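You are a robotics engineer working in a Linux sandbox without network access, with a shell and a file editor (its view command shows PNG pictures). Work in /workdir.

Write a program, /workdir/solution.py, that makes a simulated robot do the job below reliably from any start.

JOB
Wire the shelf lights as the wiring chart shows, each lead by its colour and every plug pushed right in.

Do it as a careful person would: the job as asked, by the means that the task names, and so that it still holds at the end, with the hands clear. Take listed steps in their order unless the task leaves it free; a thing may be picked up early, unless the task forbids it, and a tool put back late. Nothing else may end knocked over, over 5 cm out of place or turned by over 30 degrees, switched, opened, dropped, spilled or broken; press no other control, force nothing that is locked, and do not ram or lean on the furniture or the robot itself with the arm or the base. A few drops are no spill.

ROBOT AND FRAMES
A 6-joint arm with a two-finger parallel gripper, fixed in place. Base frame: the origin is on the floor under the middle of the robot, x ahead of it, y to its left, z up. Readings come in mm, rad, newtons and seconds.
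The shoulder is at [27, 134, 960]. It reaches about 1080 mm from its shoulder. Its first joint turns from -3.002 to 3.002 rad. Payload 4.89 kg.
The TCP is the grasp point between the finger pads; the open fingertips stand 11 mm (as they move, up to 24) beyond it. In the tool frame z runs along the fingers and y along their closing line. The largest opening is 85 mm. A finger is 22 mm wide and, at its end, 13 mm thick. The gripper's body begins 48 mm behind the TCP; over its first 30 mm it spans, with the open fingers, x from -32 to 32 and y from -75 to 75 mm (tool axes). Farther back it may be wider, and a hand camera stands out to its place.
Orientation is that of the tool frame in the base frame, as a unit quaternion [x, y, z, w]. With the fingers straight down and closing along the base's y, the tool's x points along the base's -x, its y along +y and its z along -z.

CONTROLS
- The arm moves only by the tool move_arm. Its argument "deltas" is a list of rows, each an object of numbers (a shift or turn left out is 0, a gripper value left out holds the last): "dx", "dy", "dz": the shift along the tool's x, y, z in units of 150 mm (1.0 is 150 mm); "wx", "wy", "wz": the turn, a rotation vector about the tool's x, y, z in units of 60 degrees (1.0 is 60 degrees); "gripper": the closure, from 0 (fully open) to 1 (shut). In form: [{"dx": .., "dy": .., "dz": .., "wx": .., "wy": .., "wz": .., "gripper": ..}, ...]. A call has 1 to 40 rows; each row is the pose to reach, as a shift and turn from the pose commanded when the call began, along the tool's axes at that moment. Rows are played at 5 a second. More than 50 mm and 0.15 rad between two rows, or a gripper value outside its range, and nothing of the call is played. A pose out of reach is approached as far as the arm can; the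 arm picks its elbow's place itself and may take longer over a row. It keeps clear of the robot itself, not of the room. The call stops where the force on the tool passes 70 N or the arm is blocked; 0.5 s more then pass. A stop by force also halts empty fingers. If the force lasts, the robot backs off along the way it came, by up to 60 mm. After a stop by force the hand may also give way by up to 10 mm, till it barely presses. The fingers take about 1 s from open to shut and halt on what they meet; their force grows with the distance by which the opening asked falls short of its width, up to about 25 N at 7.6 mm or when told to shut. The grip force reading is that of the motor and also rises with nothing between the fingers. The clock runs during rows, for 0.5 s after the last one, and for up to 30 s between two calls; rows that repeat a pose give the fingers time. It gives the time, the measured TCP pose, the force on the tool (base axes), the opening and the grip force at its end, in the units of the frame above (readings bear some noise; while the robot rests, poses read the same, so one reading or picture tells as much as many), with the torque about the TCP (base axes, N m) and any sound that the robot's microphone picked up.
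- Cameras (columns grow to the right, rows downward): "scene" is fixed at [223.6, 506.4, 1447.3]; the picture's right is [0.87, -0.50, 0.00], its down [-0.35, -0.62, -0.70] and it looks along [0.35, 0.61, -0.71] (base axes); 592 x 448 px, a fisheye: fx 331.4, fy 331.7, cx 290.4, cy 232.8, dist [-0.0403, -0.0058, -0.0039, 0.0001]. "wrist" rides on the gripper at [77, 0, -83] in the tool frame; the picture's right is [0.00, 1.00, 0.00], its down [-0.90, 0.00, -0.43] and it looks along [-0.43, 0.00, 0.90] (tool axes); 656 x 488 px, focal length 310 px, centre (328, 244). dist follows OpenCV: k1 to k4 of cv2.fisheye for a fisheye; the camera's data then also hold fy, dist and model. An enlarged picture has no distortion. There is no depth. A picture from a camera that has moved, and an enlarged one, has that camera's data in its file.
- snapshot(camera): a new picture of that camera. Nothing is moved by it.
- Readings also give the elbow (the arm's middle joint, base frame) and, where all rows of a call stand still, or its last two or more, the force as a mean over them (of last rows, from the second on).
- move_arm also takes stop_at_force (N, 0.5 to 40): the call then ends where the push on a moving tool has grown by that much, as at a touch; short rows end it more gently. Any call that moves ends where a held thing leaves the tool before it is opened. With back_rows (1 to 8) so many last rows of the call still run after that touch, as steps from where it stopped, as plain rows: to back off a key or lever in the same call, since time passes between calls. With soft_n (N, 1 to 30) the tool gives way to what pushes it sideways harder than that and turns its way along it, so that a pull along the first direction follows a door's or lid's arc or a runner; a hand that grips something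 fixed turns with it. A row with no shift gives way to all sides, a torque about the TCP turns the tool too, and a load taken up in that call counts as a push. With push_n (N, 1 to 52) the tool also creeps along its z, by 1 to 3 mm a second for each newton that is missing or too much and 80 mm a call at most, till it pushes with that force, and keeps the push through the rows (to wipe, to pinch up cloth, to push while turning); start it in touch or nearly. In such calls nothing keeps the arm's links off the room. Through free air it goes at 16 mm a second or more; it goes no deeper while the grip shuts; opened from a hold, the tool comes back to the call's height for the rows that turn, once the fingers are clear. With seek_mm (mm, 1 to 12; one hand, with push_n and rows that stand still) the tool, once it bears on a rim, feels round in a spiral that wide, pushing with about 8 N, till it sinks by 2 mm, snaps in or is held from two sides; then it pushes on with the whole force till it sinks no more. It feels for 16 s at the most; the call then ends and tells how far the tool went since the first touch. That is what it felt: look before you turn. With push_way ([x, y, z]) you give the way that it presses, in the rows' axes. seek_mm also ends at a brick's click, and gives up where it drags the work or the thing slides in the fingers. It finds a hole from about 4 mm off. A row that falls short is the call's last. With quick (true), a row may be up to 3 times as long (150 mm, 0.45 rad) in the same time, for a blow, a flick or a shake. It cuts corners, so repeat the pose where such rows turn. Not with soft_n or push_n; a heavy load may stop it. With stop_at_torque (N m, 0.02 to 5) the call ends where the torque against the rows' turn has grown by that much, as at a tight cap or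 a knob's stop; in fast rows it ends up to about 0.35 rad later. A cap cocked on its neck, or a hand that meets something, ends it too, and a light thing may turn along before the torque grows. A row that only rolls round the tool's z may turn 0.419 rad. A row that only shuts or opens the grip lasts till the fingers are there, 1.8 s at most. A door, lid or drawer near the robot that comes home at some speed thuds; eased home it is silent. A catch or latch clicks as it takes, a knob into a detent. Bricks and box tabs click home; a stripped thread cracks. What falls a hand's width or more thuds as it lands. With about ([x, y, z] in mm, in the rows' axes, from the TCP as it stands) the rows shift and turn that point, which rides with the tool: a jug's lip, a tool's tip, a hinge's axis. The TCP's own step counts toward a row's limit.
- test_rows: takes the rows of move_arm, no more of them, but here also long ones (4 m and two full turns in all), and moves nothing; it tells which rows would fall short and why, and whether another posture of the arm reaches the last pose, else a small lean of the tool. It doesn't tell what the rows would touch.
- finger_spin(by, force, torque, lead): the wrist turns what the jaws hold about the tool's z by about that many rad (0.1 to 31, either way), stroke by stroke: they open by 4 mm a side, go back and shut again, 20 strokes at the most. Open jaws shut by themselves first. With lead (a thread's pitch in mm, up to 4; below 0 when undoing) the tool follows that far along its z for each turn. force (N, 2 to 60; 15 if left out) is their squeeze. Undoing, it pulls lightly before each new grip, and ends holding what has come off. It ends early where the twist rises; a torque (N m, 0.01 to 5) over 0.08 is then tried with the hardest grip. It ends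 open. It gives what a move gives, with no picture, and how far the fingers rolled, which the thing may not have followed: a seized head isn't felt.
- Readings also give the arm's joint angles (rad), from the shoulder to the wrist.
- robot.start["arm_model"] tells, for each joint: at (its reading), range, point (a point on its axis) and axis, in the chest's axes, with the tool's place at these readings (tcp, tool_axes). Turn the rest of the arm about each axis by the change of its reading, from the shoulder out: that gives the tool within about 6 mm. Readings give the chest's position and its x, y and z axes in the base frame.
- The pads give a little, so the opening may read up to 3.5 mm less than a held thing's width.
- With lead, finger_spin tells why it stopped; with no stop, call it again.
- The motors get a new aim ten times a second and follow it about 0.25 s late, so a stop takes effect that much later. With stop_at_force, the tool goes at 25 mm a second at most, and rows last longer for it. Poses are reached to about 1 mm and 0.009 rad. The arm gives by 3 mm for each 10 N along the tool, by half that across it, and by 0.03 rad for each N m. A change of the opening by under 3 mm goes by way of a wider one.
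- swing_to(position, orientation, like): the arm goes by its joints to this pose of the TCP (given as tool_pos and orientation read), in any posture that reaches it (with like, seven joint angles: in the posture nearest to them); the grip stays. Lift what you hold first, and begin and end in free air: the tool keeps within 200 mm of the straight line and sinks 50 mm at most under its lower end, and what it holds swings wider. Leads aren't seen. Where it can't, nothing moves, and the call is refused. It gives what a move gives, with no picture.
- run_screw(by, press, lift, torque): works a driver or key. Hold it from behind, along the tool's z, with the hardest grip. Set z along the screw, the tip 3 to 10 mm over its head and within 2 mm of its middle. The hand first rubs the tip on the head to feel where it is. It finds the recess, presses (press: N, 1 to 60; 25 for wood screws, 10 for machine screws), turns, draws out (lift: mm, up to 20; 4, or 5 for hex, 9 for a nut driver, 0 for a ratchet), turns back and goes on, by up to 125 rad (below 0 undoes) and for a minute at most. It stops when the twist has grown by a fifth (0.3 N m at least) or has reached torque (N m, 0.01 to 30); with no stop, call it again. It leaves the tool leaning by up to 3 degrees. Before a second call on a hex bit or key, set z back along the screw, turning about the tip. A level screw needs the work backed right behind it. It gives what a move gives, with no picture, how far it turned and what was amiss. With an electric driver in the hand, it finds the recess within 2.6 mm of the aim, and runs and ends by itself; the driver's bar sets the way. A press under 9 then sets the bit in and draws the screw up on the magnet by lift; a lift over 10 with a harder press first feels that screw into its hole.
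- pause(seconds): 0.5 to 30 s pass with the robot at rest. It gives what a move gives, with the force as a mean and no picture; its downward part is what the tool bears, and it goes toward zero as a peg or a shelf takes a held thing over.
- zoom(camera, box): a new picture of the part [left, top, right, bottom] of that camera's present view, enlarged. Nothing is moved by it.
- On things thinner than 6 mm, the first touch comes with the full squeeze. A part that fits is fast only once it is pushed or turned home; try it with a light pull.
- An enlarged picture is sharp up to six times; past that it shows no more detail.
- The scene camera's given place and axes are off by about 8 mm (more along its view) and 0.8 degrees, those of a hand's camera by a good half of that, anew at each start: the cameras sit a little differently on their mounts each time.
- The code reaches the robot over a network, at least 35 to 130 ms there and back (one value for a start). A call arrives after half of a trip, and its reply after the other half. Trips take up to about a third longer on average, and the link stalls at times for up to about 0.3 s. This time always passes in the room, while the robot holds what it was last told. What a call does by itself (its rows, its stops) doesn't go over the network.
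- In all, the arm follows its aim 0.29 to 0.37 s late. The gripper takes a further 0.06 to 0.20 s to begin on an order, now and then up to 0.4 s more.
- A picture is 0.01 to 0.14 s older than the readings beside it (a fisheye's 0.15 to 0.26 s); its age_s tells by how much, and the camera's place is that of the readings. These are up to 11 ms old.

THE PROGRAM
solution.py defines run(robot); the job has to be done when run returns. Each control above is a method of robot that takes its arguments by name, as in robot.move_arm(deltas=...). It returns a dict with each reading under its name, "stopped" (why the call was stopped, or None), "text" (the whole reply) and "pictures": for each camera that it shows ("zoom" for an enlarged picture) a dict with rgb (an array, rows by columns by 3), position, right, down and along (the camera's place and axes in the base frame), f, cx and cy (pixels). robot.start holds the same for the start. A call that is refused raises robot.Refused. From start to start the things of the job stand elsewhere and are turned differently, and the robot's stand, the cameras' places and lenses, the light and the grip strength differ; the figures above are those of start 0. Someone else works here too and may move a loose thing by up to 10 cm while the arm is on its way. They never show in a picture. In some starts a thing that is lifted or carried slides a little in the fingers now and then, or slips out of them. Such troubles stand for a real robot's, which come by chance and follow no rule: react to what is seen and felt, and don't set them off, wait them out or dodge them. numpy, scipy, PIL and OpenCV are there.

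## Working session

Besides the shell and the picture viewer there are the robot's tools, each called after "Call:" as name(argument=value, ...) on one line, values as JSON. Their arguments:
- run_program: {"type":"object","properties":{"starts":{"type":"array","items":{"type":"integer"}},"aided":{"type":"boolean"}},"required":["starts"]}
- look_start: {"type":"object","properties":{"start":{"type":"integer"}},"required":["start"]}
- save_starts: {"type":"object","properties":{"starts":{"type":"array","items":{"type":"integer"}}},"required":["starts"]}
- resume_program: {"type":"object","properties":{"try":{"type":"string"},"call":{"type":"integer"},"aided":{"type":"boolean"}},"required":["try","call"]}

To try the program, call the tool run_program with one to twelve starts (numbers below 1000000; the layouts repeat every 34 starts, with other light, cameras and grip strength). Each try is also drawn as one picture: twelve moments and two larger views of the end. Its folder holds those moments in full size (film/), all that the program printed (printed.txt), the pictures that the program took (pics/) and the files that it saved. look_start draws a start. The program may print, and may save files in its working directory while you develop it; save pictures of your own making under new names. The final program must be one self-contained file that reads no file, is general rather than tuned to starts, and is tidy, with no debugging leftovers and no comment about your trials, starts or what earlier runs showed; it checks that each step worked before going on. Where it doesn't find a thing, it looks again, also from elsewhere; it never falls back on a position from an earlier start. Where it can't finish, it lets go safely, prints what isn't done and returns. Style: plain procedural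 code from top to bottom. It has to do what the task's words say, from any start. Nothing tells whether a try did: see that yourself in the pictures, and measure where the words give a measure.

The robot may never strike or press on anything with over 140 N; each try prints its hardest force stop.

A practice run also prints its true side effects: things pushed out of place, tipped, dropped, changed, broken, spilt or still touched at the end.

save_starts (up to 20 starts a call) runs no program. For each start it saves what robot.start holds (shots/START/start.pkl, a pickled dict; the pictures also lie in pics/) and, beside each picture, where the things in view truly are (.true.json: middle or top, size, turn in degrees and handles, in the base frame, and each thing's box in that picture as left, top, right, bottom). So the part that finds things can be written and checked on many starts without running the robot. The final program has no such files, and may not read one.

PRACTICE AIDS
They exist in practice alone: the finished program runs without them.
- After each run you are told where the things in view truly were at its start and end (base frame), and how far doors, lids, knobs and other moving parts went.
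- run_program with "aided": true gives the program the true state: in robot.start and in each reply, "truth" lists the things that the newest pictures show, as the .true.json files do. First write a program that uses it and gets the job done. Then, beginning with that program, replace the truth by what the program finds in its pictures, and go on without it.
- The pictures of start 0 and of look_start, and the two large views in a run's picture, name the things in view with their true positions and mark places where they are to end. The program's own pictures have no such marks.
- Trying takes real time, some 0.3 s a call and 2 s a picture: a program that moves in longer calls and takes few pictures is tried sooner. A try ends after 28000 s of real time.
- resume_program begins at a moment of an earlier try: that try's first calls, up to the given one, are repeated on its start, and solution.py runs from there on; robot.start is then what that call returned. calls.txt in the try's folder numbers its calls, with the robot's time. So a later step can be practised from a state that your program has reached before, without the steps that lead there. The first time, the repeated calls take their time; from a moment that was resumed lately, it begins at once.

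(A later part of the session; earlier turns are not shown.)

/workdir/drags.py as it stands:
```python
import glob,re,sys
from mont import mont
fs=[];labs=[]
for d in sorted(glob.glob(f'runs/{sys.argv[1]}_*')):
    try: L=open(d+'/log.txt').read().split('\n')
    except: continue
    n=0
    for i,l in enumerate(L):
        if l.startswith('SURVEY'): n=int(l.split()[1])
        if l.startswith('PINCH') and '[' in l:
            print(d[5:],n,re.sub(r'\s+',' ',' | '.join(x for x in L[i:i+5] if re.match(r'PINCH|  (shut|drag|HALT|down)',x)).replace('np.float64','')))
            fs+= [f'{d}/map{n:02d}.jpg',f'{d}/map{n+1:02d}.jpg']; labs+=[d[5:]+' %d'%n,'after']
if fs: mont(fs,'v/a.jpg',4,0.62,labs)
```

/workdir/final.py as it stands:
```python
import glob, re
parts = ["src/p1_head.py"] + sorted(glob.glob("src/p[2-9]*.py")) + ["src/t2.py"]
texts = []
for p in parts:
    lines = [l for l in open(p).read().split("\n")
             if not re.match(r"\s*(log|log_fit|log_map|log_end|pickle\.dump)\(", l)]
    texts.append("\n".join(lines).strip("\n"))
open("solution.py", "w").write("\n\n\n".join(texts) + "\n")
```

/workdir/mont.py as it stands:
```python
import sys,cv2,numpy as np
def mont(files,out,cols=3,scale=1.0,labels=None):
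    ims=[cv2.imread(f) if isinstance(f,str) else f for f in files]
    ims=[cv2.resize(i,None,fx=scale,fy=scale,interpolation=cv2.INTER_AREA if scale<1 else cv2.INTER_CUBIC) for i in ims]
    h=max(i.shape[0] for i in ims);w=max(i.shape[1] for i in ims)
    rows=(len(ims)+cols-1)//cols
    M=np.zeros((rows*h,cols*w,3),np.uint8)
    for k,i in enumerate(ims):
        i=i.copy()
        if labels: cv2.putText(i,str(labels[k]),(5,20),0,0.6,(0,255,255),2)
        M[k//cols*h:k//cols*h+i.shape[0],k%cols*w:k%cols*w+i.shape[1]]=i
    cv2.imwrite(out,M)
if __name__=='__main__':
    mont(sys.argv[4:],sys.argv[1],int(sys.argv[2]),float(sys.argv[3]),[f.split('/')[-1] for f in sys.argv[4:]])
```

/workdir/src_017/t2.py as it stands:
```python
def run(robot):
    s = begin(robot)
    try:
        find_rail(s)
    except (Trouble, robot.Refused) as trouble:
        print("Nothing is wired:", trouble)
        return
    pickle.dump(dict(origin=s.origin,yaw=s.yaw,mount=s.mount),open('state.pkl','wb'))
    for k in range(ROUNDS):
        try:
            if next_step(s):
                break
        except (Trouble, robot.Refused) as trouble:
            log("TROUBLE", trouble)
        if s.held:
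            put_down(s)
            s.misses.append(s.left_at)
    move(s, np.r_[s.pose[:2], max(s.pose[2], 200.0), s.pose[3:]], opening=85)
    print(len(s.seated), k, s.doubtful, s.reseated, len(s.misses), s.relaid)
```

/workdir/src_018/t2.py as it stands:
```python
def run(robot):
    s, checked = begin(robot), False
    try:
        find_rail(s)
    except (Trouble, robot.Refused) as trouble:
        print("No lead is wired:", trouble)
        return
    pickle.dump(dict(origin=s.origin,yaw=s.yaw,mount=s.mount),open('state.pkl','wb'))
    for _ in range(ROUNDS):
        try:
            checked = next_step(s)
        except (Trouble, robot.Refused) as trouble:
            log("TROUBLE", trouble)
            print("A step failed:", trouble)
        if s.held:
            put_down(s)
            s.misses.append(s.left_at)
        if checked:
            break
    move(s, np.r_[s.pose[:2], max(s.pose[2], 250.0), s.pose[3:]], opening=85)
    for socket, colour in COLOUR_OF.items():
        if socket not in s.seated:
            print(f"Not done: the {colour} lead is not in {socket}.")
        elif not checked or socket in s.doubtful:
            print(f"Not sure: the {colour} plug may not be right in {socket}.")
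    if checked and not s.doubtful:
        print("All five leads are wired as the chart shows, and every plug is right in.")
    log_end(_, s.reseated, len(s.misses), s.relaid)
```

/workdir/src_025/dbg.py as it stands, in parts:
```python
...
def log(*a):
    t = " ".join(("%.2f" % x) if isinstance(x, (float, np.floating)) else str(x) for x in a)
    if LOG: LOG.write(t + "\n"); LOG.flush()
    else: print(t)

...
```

```bash
cd /workdir && cp -r src src_029; grep -h "HALT" runs/029_*/log.txt | sed -e 's/  */ /g; s/the force on the tool changed.*got//' | cut -c1-170; python drags.py 029; grep -E "^(ORDER|FIRST|STAGE|SECOND|PINCH|REROUTE)|MISS|put down|hold |near|over|carried False|shut" runs/029_start883/log.txt | sed -e 's/np.float64//g; s/  */ /g' | cut -c1-130 | head -70; grep -h "seated" runs/029_start883/log.txt | sed -e 's/  */ /g' | cut -c1-150
```

```text
 HALT stopped in row 4:  t 325.70 tcp [-30.09 -99.14 29.45] to [-29.86 -99.21 27.5 0. 25.16] F [ 0.28 -0.57 0.4 ] w 18.00 {'stop_at_force': 4.0}
 HALT stopped in row 8:  t 565.10 tcp [ -75.11 -100.26 25.97] to [ -75.52 -100.93 27.47 19.27 24.16] F [-0.3 -0.4 -0.2] w 29.40 {'stop_at_force': 4.0}
 HALT stopped in row 7:  t 148.80 tcp [ 602.96 -134.85 33.38] to [ 603.21 -134.66 28.54 0. 7.49] F [1.6 0.1 0.5] w 15.30 {'stop_at_force': 4.0}
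 HALT stopped in row 6:  t 148.20 tcp [ 608.06 -123.79 34.84] to [ 608.79 -123. 23.83 0. 11.49] F [-0.1 -0.2 0.1] w 15.40 {'stop_at_force': 4.0}
 HALT stopped in row 7:  t 330.00 tcp [ 279.46 -114.84 28.64] to [ 280.07 -114.5 23.98 0. 16.81] F [-0.6 -0.3 0.4] w 15.10 {'stop_at_force': 4.0}
029_start849 6 PINCH yellow [ 168.13 -179.36 8.3 ] ((18.928838887259353), (0.0)) | shut 3.10 [-0. 0.3 0.4] clearance 1.00 None | drag [ 151.94 -121.85 8.3 ] [ -1.94 -48.15 0. 0. 0. ]
029_start849 9 PINCH yellow [ 170.81 -207.06 8.3 ] ((1.873559320670117), (0.0)) | shut 3.70 [-1. 0.2 0.2] clearance 1.00 None | drag [ 169.39 -147.21 8.3 ] [ -4.39 -22.79 0. 0. 0. ]
029_start851 7 PINCH yellow [ 205.03 -188.35 8.3 ] ((68.81573888308486), (0.0)) | shut 2.70 [ 0.1 -0.7 1. ] clearance 1.00 None | drag [ 170.04 -139.23 8.3 ] [ 9.96 -25.77 0. 0. 0. ]
029_start883 7 PINCH yellow [ 166.73 -177.63 8.3 ] ((19.5128114697329), (0.0)) | shut 3.30 [-0.2 0.3 0.5] clearance 1.00 None | drag [ 151.09 -121.39 8.3 ] [ -1.09 -48.61 0. 0. 0. ]
029_start883 8 PINCH yellow [ 167.1 -215.64 8.3 ] ((8.286324136709005), (0.0)) | shut 3.30 [ 0.6 -0.2 -0.2] clearance 1.00 None | drag [ 158.98 -156.24 8.3 ] [-13.98 -18.76 0. 0. 0. ]
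029_start919 7 PINCH yellow [ 215.1 -185.73 8.3 ] ((69.84262108120863), (0.0)) | shut 3.40 [ 0.3 -0.8 0.5] clearance 1.00 None | drag [ 173.9 -142.01 8.3 ] [ 6.1 -27.99 0. 0. 0. ]
029_start953 7 PINCH yellow [ 206.85 -185.54 8.3 ] ((67.06305559706229), (0.0)) | shut 3.00 [-0.6 -0.8 -0.4] clearance 1.00 None | drag [ 168.63 -139.17 8.3 ] [ 1.37 -30.83 0. 0. 0. ]
ORDER green ['yellow', 'red', 'black', 'blue'] 14.00 43.70
FIRST green [437.52 -46.73 8.3 ]
 near 1 c=[437.75 -47.65 8.13] hd=-1.0 pitch=3.1 roll=-0.4 seen=0.99 err=-1.00 sc=-1.00 cov 0.00
 over 2 c=[437.55 -47.88 8.85] hd=-0.9 pitch=-1.4 roll=-1.4 seen=0.98 err=-1.00 sc=-1.00 grip [-0.9 23.55]
 shut 14.80 [ 0.1 -0.4 0.5] clearance 1.00 None
 hold [-0.29 -0.15 22.23] 23.89 room 4.49 reach 49.99
SECOND green [ 577.77 -196.59 8.3 ] bar B IN 118.30
 near 5 c=[ 577.38 -199.51 14.09] hd=-44.3 pitch=-32.6 roll=0.8 seen=1.00 err=-1.00 sc=-1.00 cov 0.00
 over 6 c=[ 577.16 -199.59 14.73] hd=-44.1 pitch=-32.5 roll=0.3 seen=1.00 err=-1.00 sc=-1.00 grip [-44.15 -7.53]
 shut 15.20 [-0.4 -0.9 -0.4] clearance 5.00 None
 hold [ 0.46 -1. 15.24] 11.49 room 1.75 reach -34.87
 put down at 610.00 -120.00
SECOND green [ 608. -108.2 8.3] bar B IN 157.80
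 near 8 c=[ 608.69 -106.63 8.33] hd=-25.4 pitch=-2.2 roll=-5.4 seen=1.00 err=-1.00 sc=-1.00 cov 0.00
 over 9 c=[ 608.32 -107.25 9.58] hd=-25.3 pitch=-2.7 roll=-5.0 seen=1.00 err=-1.00 sc=-1.00 grip [-25.29 22.3 ]
 shut 15.10 [-1.6 -0.1 -0.1] clearance 1.00 None
 hold [-0.9 -0.03 22.5 ] 23.73 room 5.15 reach 0.96
ORDER black ['yellow', 'blue', 'red'] 14.03 204.80
FIRST black [ 438.89 -135.2 8.3 ]
 near 11 c=[ 440.1 -135. 7.99] hd=16.2 pitch=3.2 roll=3.0 seen=0.93 err=-1.00 sc=-1.00 cov 0.00
 over 12 c=[ 439.95 -135.27 8.71] hd=16.8 pitch=-1.8 roll=-1.3 seen=0.92 err=-1.00 sc=-1.00 grip [16.83 23.16]
 shut 14.70 [-0.3 -0.6 0.2] clearance 5.00 None
 hold [-0.19 -0.03 25.59] 23.86 room 5.76 reach 297.95
SECOND black [ 263.62 -173. 8.3 ] driver SENSOR 286.20
 near 14 c=[ 263.97 -174.46 8.08] hd=-71.9 pitch=-6.6 roll=-0.1 seen=0.93 err=-1.00 sc=-1.00 cov 0.00
 over 15 c=[ 262.99 -174.8 12.91] hd=-71.5 pitch=-18.9 roll=-0.6 seen=0.90 err=-1.00 sc=-1.00 grip [-71.52 6.1 ]
 shut 15.20 [-0.7 -0.2 -0.3] clearance 5.00 None
 hold [-0.91 -0.35 15.78] 17.04 room 2.95 reach 184.97
 hold [-0.35 -0.21 15.96] 16.81 room 2.48 reach 183.63
 put down at 280.00 -110.00
SECOND black [282.91 -87.62 8.3 ] driver SENSOR 340.70
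 near 18 c=[283.8 -88.85 8.18] hd=-25.1 pitch=-1.2 roll=-2.1 seen=0.89 err=-1.00 sc=-1.00 cov 0.00
 over 19 c=[283.83 -88.86 8.38] hd=-25.2 pitch=-1.9 roll=1.0 seen=0.88 err=-1.00 sc=-1.00 grip [-25.17 23.06]
 shut 14.90 [0. 0.5 0.2] clearance 1.00 None
 hold [-0.7 0.1 20.8] 24.37 room 4.30 reach 210.86
PINCH yellow [ 166.73 -177.63 8.3 ] ((19.5128114697329), (0.0))
 shut 3.30 [-0.2 0.3 0.5] clearance 1.00 None
PINCH yellow [ 167.1 -215.64 8.3 ] ((8.286324136709005), (0.0))
 shut 3.30 [ 0.6 -0.2 -0.2] clearance 1.00 None
ORDER blue ['yellow', 'red'] 3.00 437.30
FIRST blue [-76.37 -70.22 8.3 ]
 near 21 c=[-75.71 -70.29 8.19] hd=-29.2 pitch=2.2 roll=0.3 seen=1.00 err=-1.00 sc=-1.00 cov 0.00
 over 22 c=[-75.77 -70.23 8.22] hd=-29.2 pitch=-0.3 roll=-0.2 seen=1.00 err=-1.00 sc=-1.00 grip [-29.17 20.67]
 shut 18.00 [-0.4 0.5 0. ] clearance 1.00 None
 hold [-1.32 -0.03 20.74] 18.26 room 4.78 reach 253.33
SECOND blue [ 335.55 -162.29 8.3 ] driver PRICE 528.80
 near 24 c=[ 335.98 -162.53 8.22] hd=-60.2 pitch=1.2 roll=-0.3 seen=1.00 err=-1.00 sc=-1.00 cov 0.00
 over 25 c=[ 336.01 -162.56 8.29] hd=-60.1 pitch=-0.4 roll=0.1 seen=1.00 err=-1.00 sc=-1.00 grip [-60.14 24.59]
 shut 18.00 [-0.1 -0.1 0. ] clearance 1.00 None
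 hold [-2.52 0.08 22.3 ] 24.68 room 6.58 reach 190.94
ORDER yellow ['red'] 3.05 574.40
FIRST yellow [ 159.48 -166.3 8.3 ]
 near 27 c=[ 159.64 -166.36 8.25] hd=-3.1 pitch=0.5 roll=0.2 seen=1.00 err=-1.00 sc=-1.00 cov 0.00
 over 28 c=[ 159.6 -166.44 8.56] hd=-3.1 pitch=-0.2 roll=0.4 seen=1.00 err=-1.00 sc=-1.00 grip [-3.06 24.75]
 shut 14.80 [1.4 0.6 0.4] clearance 1.00 None
 hold [-1.82 -0.13 21.96] 24.96 room 5.82 reach 123.49
SECOND yellow [ 301.8 -186.94 8.3 ] driver LIGHTS 646.20
 near 30 c=[ 302.14 -186.42 8.27] hd=79.8 pitch=-0.0 roll=-0.2 seen=1.00 err=-1.00 sc=-1.00 cov 0.00
 over 31 c=[ 302.23 -186.45 8.66] hd=79.8 pitch=-0.5 roll=-0.3 seen=1.00 err=-1.00 sc=-1.00 grip [79.79 24.51]
 shut 14.90 [0. 0.8 0.6] clearance 1.00 None
 hold [-0.63 -0.14 22.31] 24.66 room 4.87 reach 165.56
ORDER red [] 1.03 691.20
FIRST red [ 215.68 -195.04 8.3 ]
 near 33 c=[ 215.31 -194.45 8.08] hd=52.8 pitch=1.1 roll=-0.0 seen=1.00 err=-1.00 sc=-1.00 cov 0.00
 over 34 c=[ 215.32 -194.57 8.53] hd=52.8 pitch=-1.2 roll=-0.5 seen=1.00 err=-1.00 sc=-1.00 grip [52.85 23.83]
 shut 14.80 [ 0.5 -0.7 0.8] clearance 1.00 None
 hold [-1.59 -0.02 21.43] 24.84 room 5.38 reach 276.55
SECOND red [ 194.91 -199.91 8.3 ] driver SIGN 767.40
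 near 36 c=[ 196.42 -199.11 8.01] hd=-51.8 pitch=-0.5 roll=-0.2 seen=0.99 err=-1.00 sc=-1.00 cov 0.00
 over 37 c=[ 196.28 -199.23 8.79] hd=-51.8 pitch=-0.6 roll=0.1 seen=0.99 err=-1.00 sc=-1.00 grip [-51.77 24.43]
 seated sign IN 39 c=[ -0.05 -14.46 45. ] hd=0.0 pitch=0.0 roll=0.0 seen=1.00 err=-1.00 sc=-1.00 off [-0.05 0.54 -0. ]
 seated sensor OUT 40 c=[ 67.67 -14.37 45. ] hd=0.3 pitch=0.0 roll=0.0 seen=1.00 err=-1.00 sc=-1.00 off [ 0.17 0.63 -0. ]
 seated price display DATA 41 c=[155.27 -14.68 45. ] hd=0.1 pitch=0.0 roll=0.0 seen=1.00 err=-1.00 sc=-1.00 off [ 0.27 0.32 -0. ]
 seated driver SIGN 42 c=[243.18 -14.8 45. ] hd=-0.1 pitch=0.0 roll=0.0 seen=1.00 err=-1.00 sc=-1.00 off [ 0.18 0.2 -0. ]
 seated driver SENSOR 43 c=[280.69 -15.07 45. ] hd=-0.6 pitch=0.0 roll=0.0 seen=1.00 err=-1.00 sc=-1.00 off [-0.31 -0.07 -0. ]
 seated driver PRICE 44 c=[319.4 -14.79 45. ] hd=-0.0 pitch=0.0 roll=-0.0 seen=0.96 err=-1.00 sc=-1.00 off [ 0.4 0.21 -0. ]
 seated driver LIGHTS 45 c=[357.26 -14.57 45. ] hd=0.2 pitch=0.0 roll=-0.0 seen=1.00 err=-1.00 sc=-1.00 off [ 0.26 0.43 -0. ]
 seated bar A IN 46 c=[422.16 -14.64 45. ] hd=-0.2 pitch=0.0 roll=-0.0 seen=1.00 err=-1.00 sc=-1.00 off [ 0.16 0.36 -0. ]
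 seated bar A OUT 47 c=[517.7 -14.33 45. ] hd=-0.1 pitch=0.0 roll=0.0 seen=1.00 err=-1.00 sc=-1.00 off [-0.3 0.67 -0. ]
 seated bar B IN 48 c=[581.83 -14.61 45. ] hd=0.4 pitch=-0.0 roll=0.0 seen=1.00 err=-1.00 sc=-1.00 off [-0.17 0.39 -0. ]
```

View /workdir/runs/029_start883/film.png

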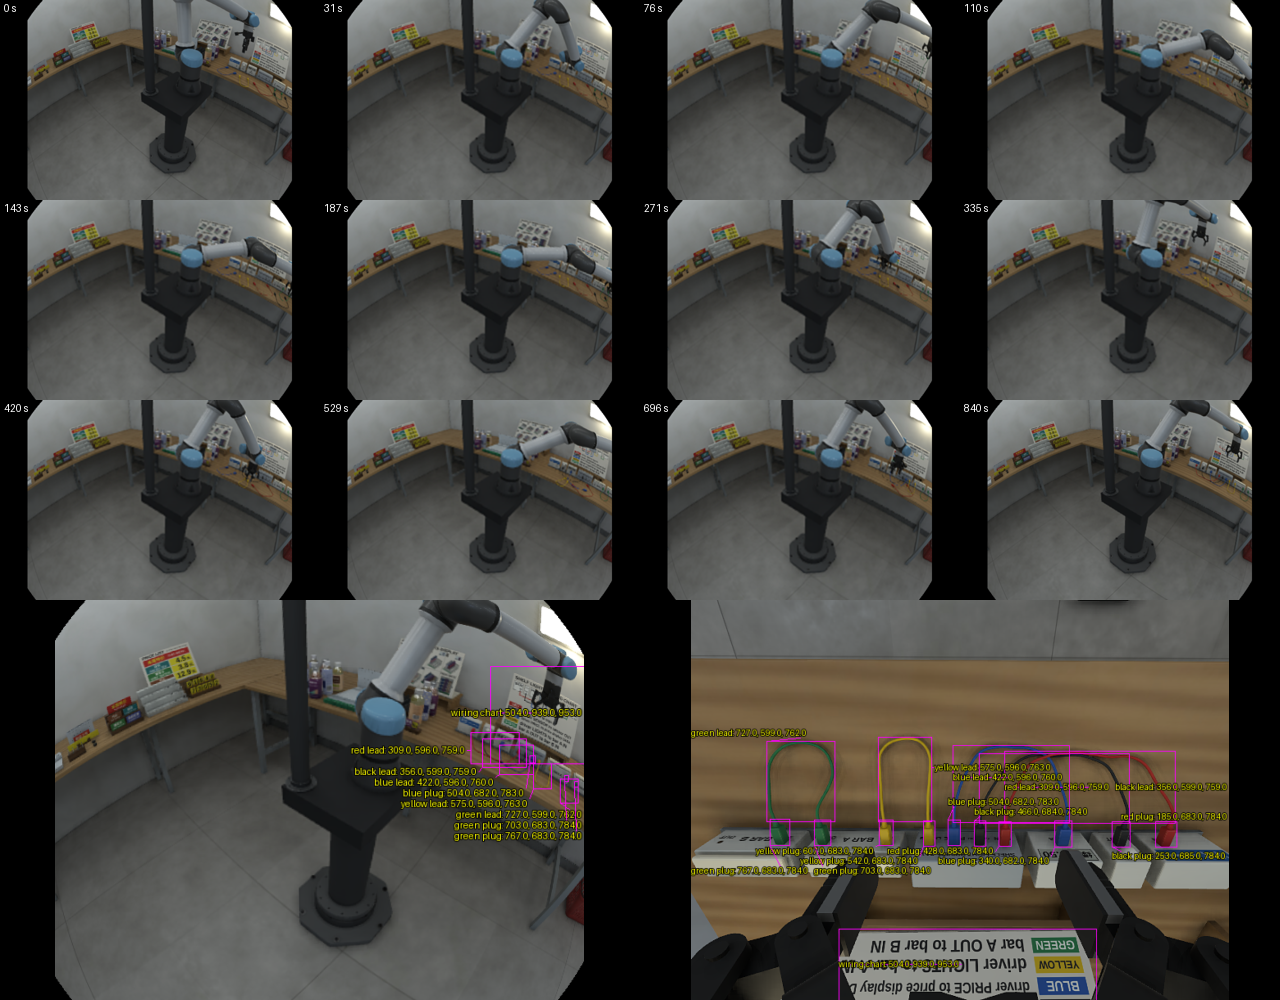

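```bash
cd /workdir && awk '/^SECOND black/,/^PINCH/' runs/029_start883/log.txt | grep -E "push|held|hold|SECOND" | sed -e 's/  */ /g' | cut -c1-170; python - <<'EOF'
import glob,re,numpy as np
O=[]
for f in sorted(glob.glob('runs/02[2-9]_*/log.txt')):
    for l in open(f):
        m=re.match(r'  seated (.*?) \d+ c=.* off \[\s*(\S+)\s+(\S+)',l)
        if m: O.append((float(m[3]),m[1],f[5:-8]))
O.sort()
print(len(O)); print(O[:14]); print(np.percentile([o[0] for o in O],[1,5,25,50,75,95]))
EOF
```

```text
SECOND black [ 263.62 -173. 8.3 ] driver SENSOR 286.20
 held 16 c=[ 281.71 -111.41 66.1 ] hd=0.1 pitch=-11.9 roll=-0.0 seen=0.87 err=-1.00 sc=-1.00 shift [ 0.35 -0.71 2.02] w 15.20
 hold [-0.91 -0.35 15.78] 17.04 room 2.95 reach 184.97
 push 7.0 [281.34 -11.78 0.4 ] [ 2.44 -5.42 -0.59] None None
 push 5.0 [281.45 -9.61 0.66] [ 1.91 -14.72 1.42] None None
 push 2.5 [281.13 -8.63 0.75] [ 2.68 -18.95 2.6 ] None None
 held 17 c=[ 280.69 -110.05 64.78] hd=-0.1 pitch=-19.9 roll=-0.3 seen=0.81 err=-1.00 sc=-1.00 shift [-0.14 -0.49 -0.33] w 15.20
 hold [-0.35 -0.21 15.96] 16.81 room 2.48 reach 183.63
SECOND black [282.91 -87.62 8.3 ] driver SENSOR 340.70
 held 20 c=[ 281.08 -111.63 64.7 ] hd=0.2 pitch=-19.1 roll=0.1 seen=0.94 err=-1.00 sc=-1.00 shift [-0.1 -0.1 0.43] w 14.90
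 hold [-0.7 0.1 20.8] 24.37 room 4.30 reach 210.86
 push 7.0 [281.17 -10.75 -0.98] [-1.01 -2.02 -1.13] None None
 push 5.0 [280.86 -7.22 -0.81] [-0.61 -5.62 -0.67] None None
 push 5.0 [280.92 -4.5 -0.55] [ -1.96 -14.43 0.68] None None
 push 2.6 [280.99 -1.28 -0.64] [ -3.5 -12.23 0.75] snap None
 push 3.3 [280.96 -0.67 -0.43] [ -4.14 -18.98 0.09] None None
611
[(-1.71, 'sign IN', '022_start307'), (-1.71, 'sign IN', '022_start307'), (-0.52, 'bar A OUT', '025_start127'), (-0.3, 'sensor OUT', '029_start827'), (-0.22, 'bar A IN', '025_start579'), (-0.2, 'driver SIGN', '022_start307'), (-0.2, 'driver SIGN', '022_start307'), (-0.18, 'price display DATA', '026_start637'), (-0.16, 'driver LIGHTS', '025_start579'), (-0.14, 'driver PRICE', '022_start181'), (-0.13, 'bar A IN', '022_start181'), (-0.11, 'driver LIGHTS', '029_start851'), (-0.09, 'driver PRICE', '029_start827'), (-0.07, 'driver PRICE', '025_start579')]
[-0.198  0.     0.32   0.48   0.65   0.87 ]
```

```bash
cd /workdir && python final.py && python -m py_compile solution.py && wc -l solution.py && awk 'length>120{print FILENAME": "FNR": "length}' solution.py; grep -nE "log\(|log_|pickle|open\(|imwrite|truth|debug|start [0-9]|trial" solution.py; python -m pyflakes solution.py 2>&1 | head; python - <<'EOF'
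import ast,re
src=open('/workdir/solution.py').read()
t=ast.parse(src)
defs=[n.name for n in t.body if isinstance(n,(ast.FunctionDef,ast.ClassDef))]
consts=[x.id for n in t.body if isinstance(n,ast.Assign) for tg in n.targets for x in ast.walk(tg) if isinstance(x,ast.Name)]
for d in defs+consts:
    if len(re.findall(r'\b'+d+r'\b',src))<2: print('unused',d)
import builtins
for f in t.body:
    if isinstance(f,ast.FunctionDef):
        st={x.id for x in ast.walk(f) if isinstance(x,ast.Name) and isinstance(x.ctx,ast.Store)}
        ld={x.id for x in ast.walk(f) if isinstance(x,ast.Name) and isinstance(x.ctx,ast.Load)}
        args={a.arg for x in ast.walk(f) if isinstance(x,ast.arguments) for a in x.args+[y for y in (x.vararg,x.kwarg) if y]}
        inner={x.name for x in ast.walk(f) if isinstance(x,ast.FunctionDef)}|{x.name for x in ast.walk(f) if isinstance(x,ast.ExceptHandler) and x.name}
        if (st|args)-ld-{'_'}: print(f.name,'unused local',(st|args)-ld-{'_'})
        und=ld-st-args-inner-set(defs)-set(consts)-set(dir(builtins))-{'np','cv2','ndimage','least_squares','Rotation','SimpleNamespace','combinations','permutations'}
        if und: print(f.name,'undefined',und)
EOF
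sed -n '/^def drag_out/,/^def put_down/p;/^def free_lead/,/^def start_lead/p;/^def begin/,$p' solution.py
```

```text
1299 solution.py
60:# Hues as log(red / green) and log(blue / green), counted from the table's wood.
269:    logs = np.log(rgb.astype(np.float32) + 6.0)
270:    return logs[..., [0, 2]] - logs[..., [1]], np.log(rgb.astype(np.float32).mean(-1) + 6.0)
326:    grey = np.log(view.rgb.astype(np.float32).mean(-1) + 10.0)
python3.13: No module named pyflakes
unused run
move undefined {'step', 'rest', 'opening'}
def drag_out(s, plug):
    """Drag a lead by its held cable till this plug lies clear, keeping its plugs away from the table's edge."""
    us, vs, costs = crowding(s, s.held.colour)
    shifts = np.column_stack([us - plug.centre[0], vs - plug.centre[1]])
    distances = np.linalg.norm(shifts, axis=1)
    # A cable can pull its plug along, but hardly push it.
    costs += distances + 5.0 * np.maximum(0.0, 40.0 - distances + shifts @ ahead(s.pose[3])[:2])
    for other in s.loose[s.held.colour]:
        costs += 20.0 * np.maximum(0.0, s.table_edge + 55.0 - other.centre[1] - shifts[:, 1])
    lifted, options = s.pose + (0, 0, 8, 0, 0), []
    for k in np.argsort(costs)[:400:8]:
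        pose = lifted + (*shifts[k], 0, 0, 0)
        if reach_left(s, pose) > 0 and room_left(pose, 26.0) > 3:
            grip = choose_grip(s, plug_at(plug.centre + (*0.8 * shifts[k], 0), heading_of(plug.axes[:, 1])))
            options.append((costs[k] + 150.0 * (not grip), tuple(pose)))
    if options:
        move(s, lifted, min(options)[1], step=10.0, stop_at_force=4.0)
    let_go(s)


def put_down(s, coming=()):
def free_lead(s, colour):
    """Drag a lead out by its cable, if none of its plugs can be had. Returns whether that was tried."""
    if any(not (out_of_hand(s, plug) or caged(plug, wired(s))) for plug in s.loose[colour]):
        return False
    if s.relaid.count(colour) > 5 or lies_under(s, colour):
        return False
    pinch = find_pinch(s, colour)
    if pinch is None:
        return False
    s.relaid.append(colour)
    s.pinches.append(pinch.centre)
    travel(s, grip_pose(pinch, *pinch.grip) + (0, 0, 32, 0, 0), opening=26.0)
    if close_on(s, colour, CABLE, pinch, *pinch.grip):
        drag_out(s, pinch.plug)
    return True


def start_lead(s):
def begin(robot):
    """The state that all steps share."""
    start = robot.start
    s = SimpleNamespace(robot=robot, origin=np.array([0.0, 0.0, TABLE_Z]), yaw=0.0, axes=np.eye(3),
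                        mount=np.zeros(6), wrist=start["pictures"]["wrist"], seated=set(), held=None, wood=None,
                        misses=[], pinches=[], landings=[], bad_starts=[], relaid=[], reseated=[], doubtful=[])
    s.shoulder = np.add(start["chest position"], start["arm_model"]["point"][0])
    take_reading(s, start)
    s.pose = measured_pose(s, -90.0)
    s.aim = (s.origin + s.tcp, s.hand)
    return s


def run(robot):
    """Find the rail, then look and act by turns till every plug is in and checked."""
    s, checked = begin(robot), False
    try:
        find_rail(s)
    except Exception as trouble:
        print("No lead is wired:", trouble)
        return
    for _ in range(ROUNDS):
        try:
            checked = next_step(s)
        except Exception as trouble:
            print("A step failed:", trouble)
        if s.held:
            put_down(s)
            s.misses.append(s.left_at)
        if checked:
            break
    move(s, np.r_[s.pose[:2], max(s.pose[2], CLEAR_H), s.pose[3:]], RESTING_POSE, opening=85)
    for socket, colour in COLOUR_OF.items():
        if socket not in s.seated:
            print(f"Not done: the {colour} lead is not in {socket}.")
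        elif not checked or socket in s.doubtful:
            print(f"Not sure: the {colour} plug may not be right in {socket}.")
    if checked and not s.doubtful:
        print("All five leads are wired as the chart shows, and every plug is right in.")
```

```bash
cd /workdir && sed -i 's/bad_starts/failed_firsts/g' src/p*.py && python final.py && python -m py_compile solution.py && awk 'length>120{print FILENAME": "FNR": "length}' solution.py; grep -n failed_firsts solution.py; cp solution.py solution_030.py; md5sum solution.py
```

```text
996:        cost += 1000.0 * too_far + TWIST_COST * (side == -bent_to) + 250.0 * s.failed_firsts.count(socket)
1217:        s.failed_firsts.append(first)
1266:                        misses=[], pinches=[], landings=[], failed_firsts=[], relaid=[], reseated=[], doubtful=[])
4c1a78b3fc59b95ef804d0cad5a22088  solution.py
```

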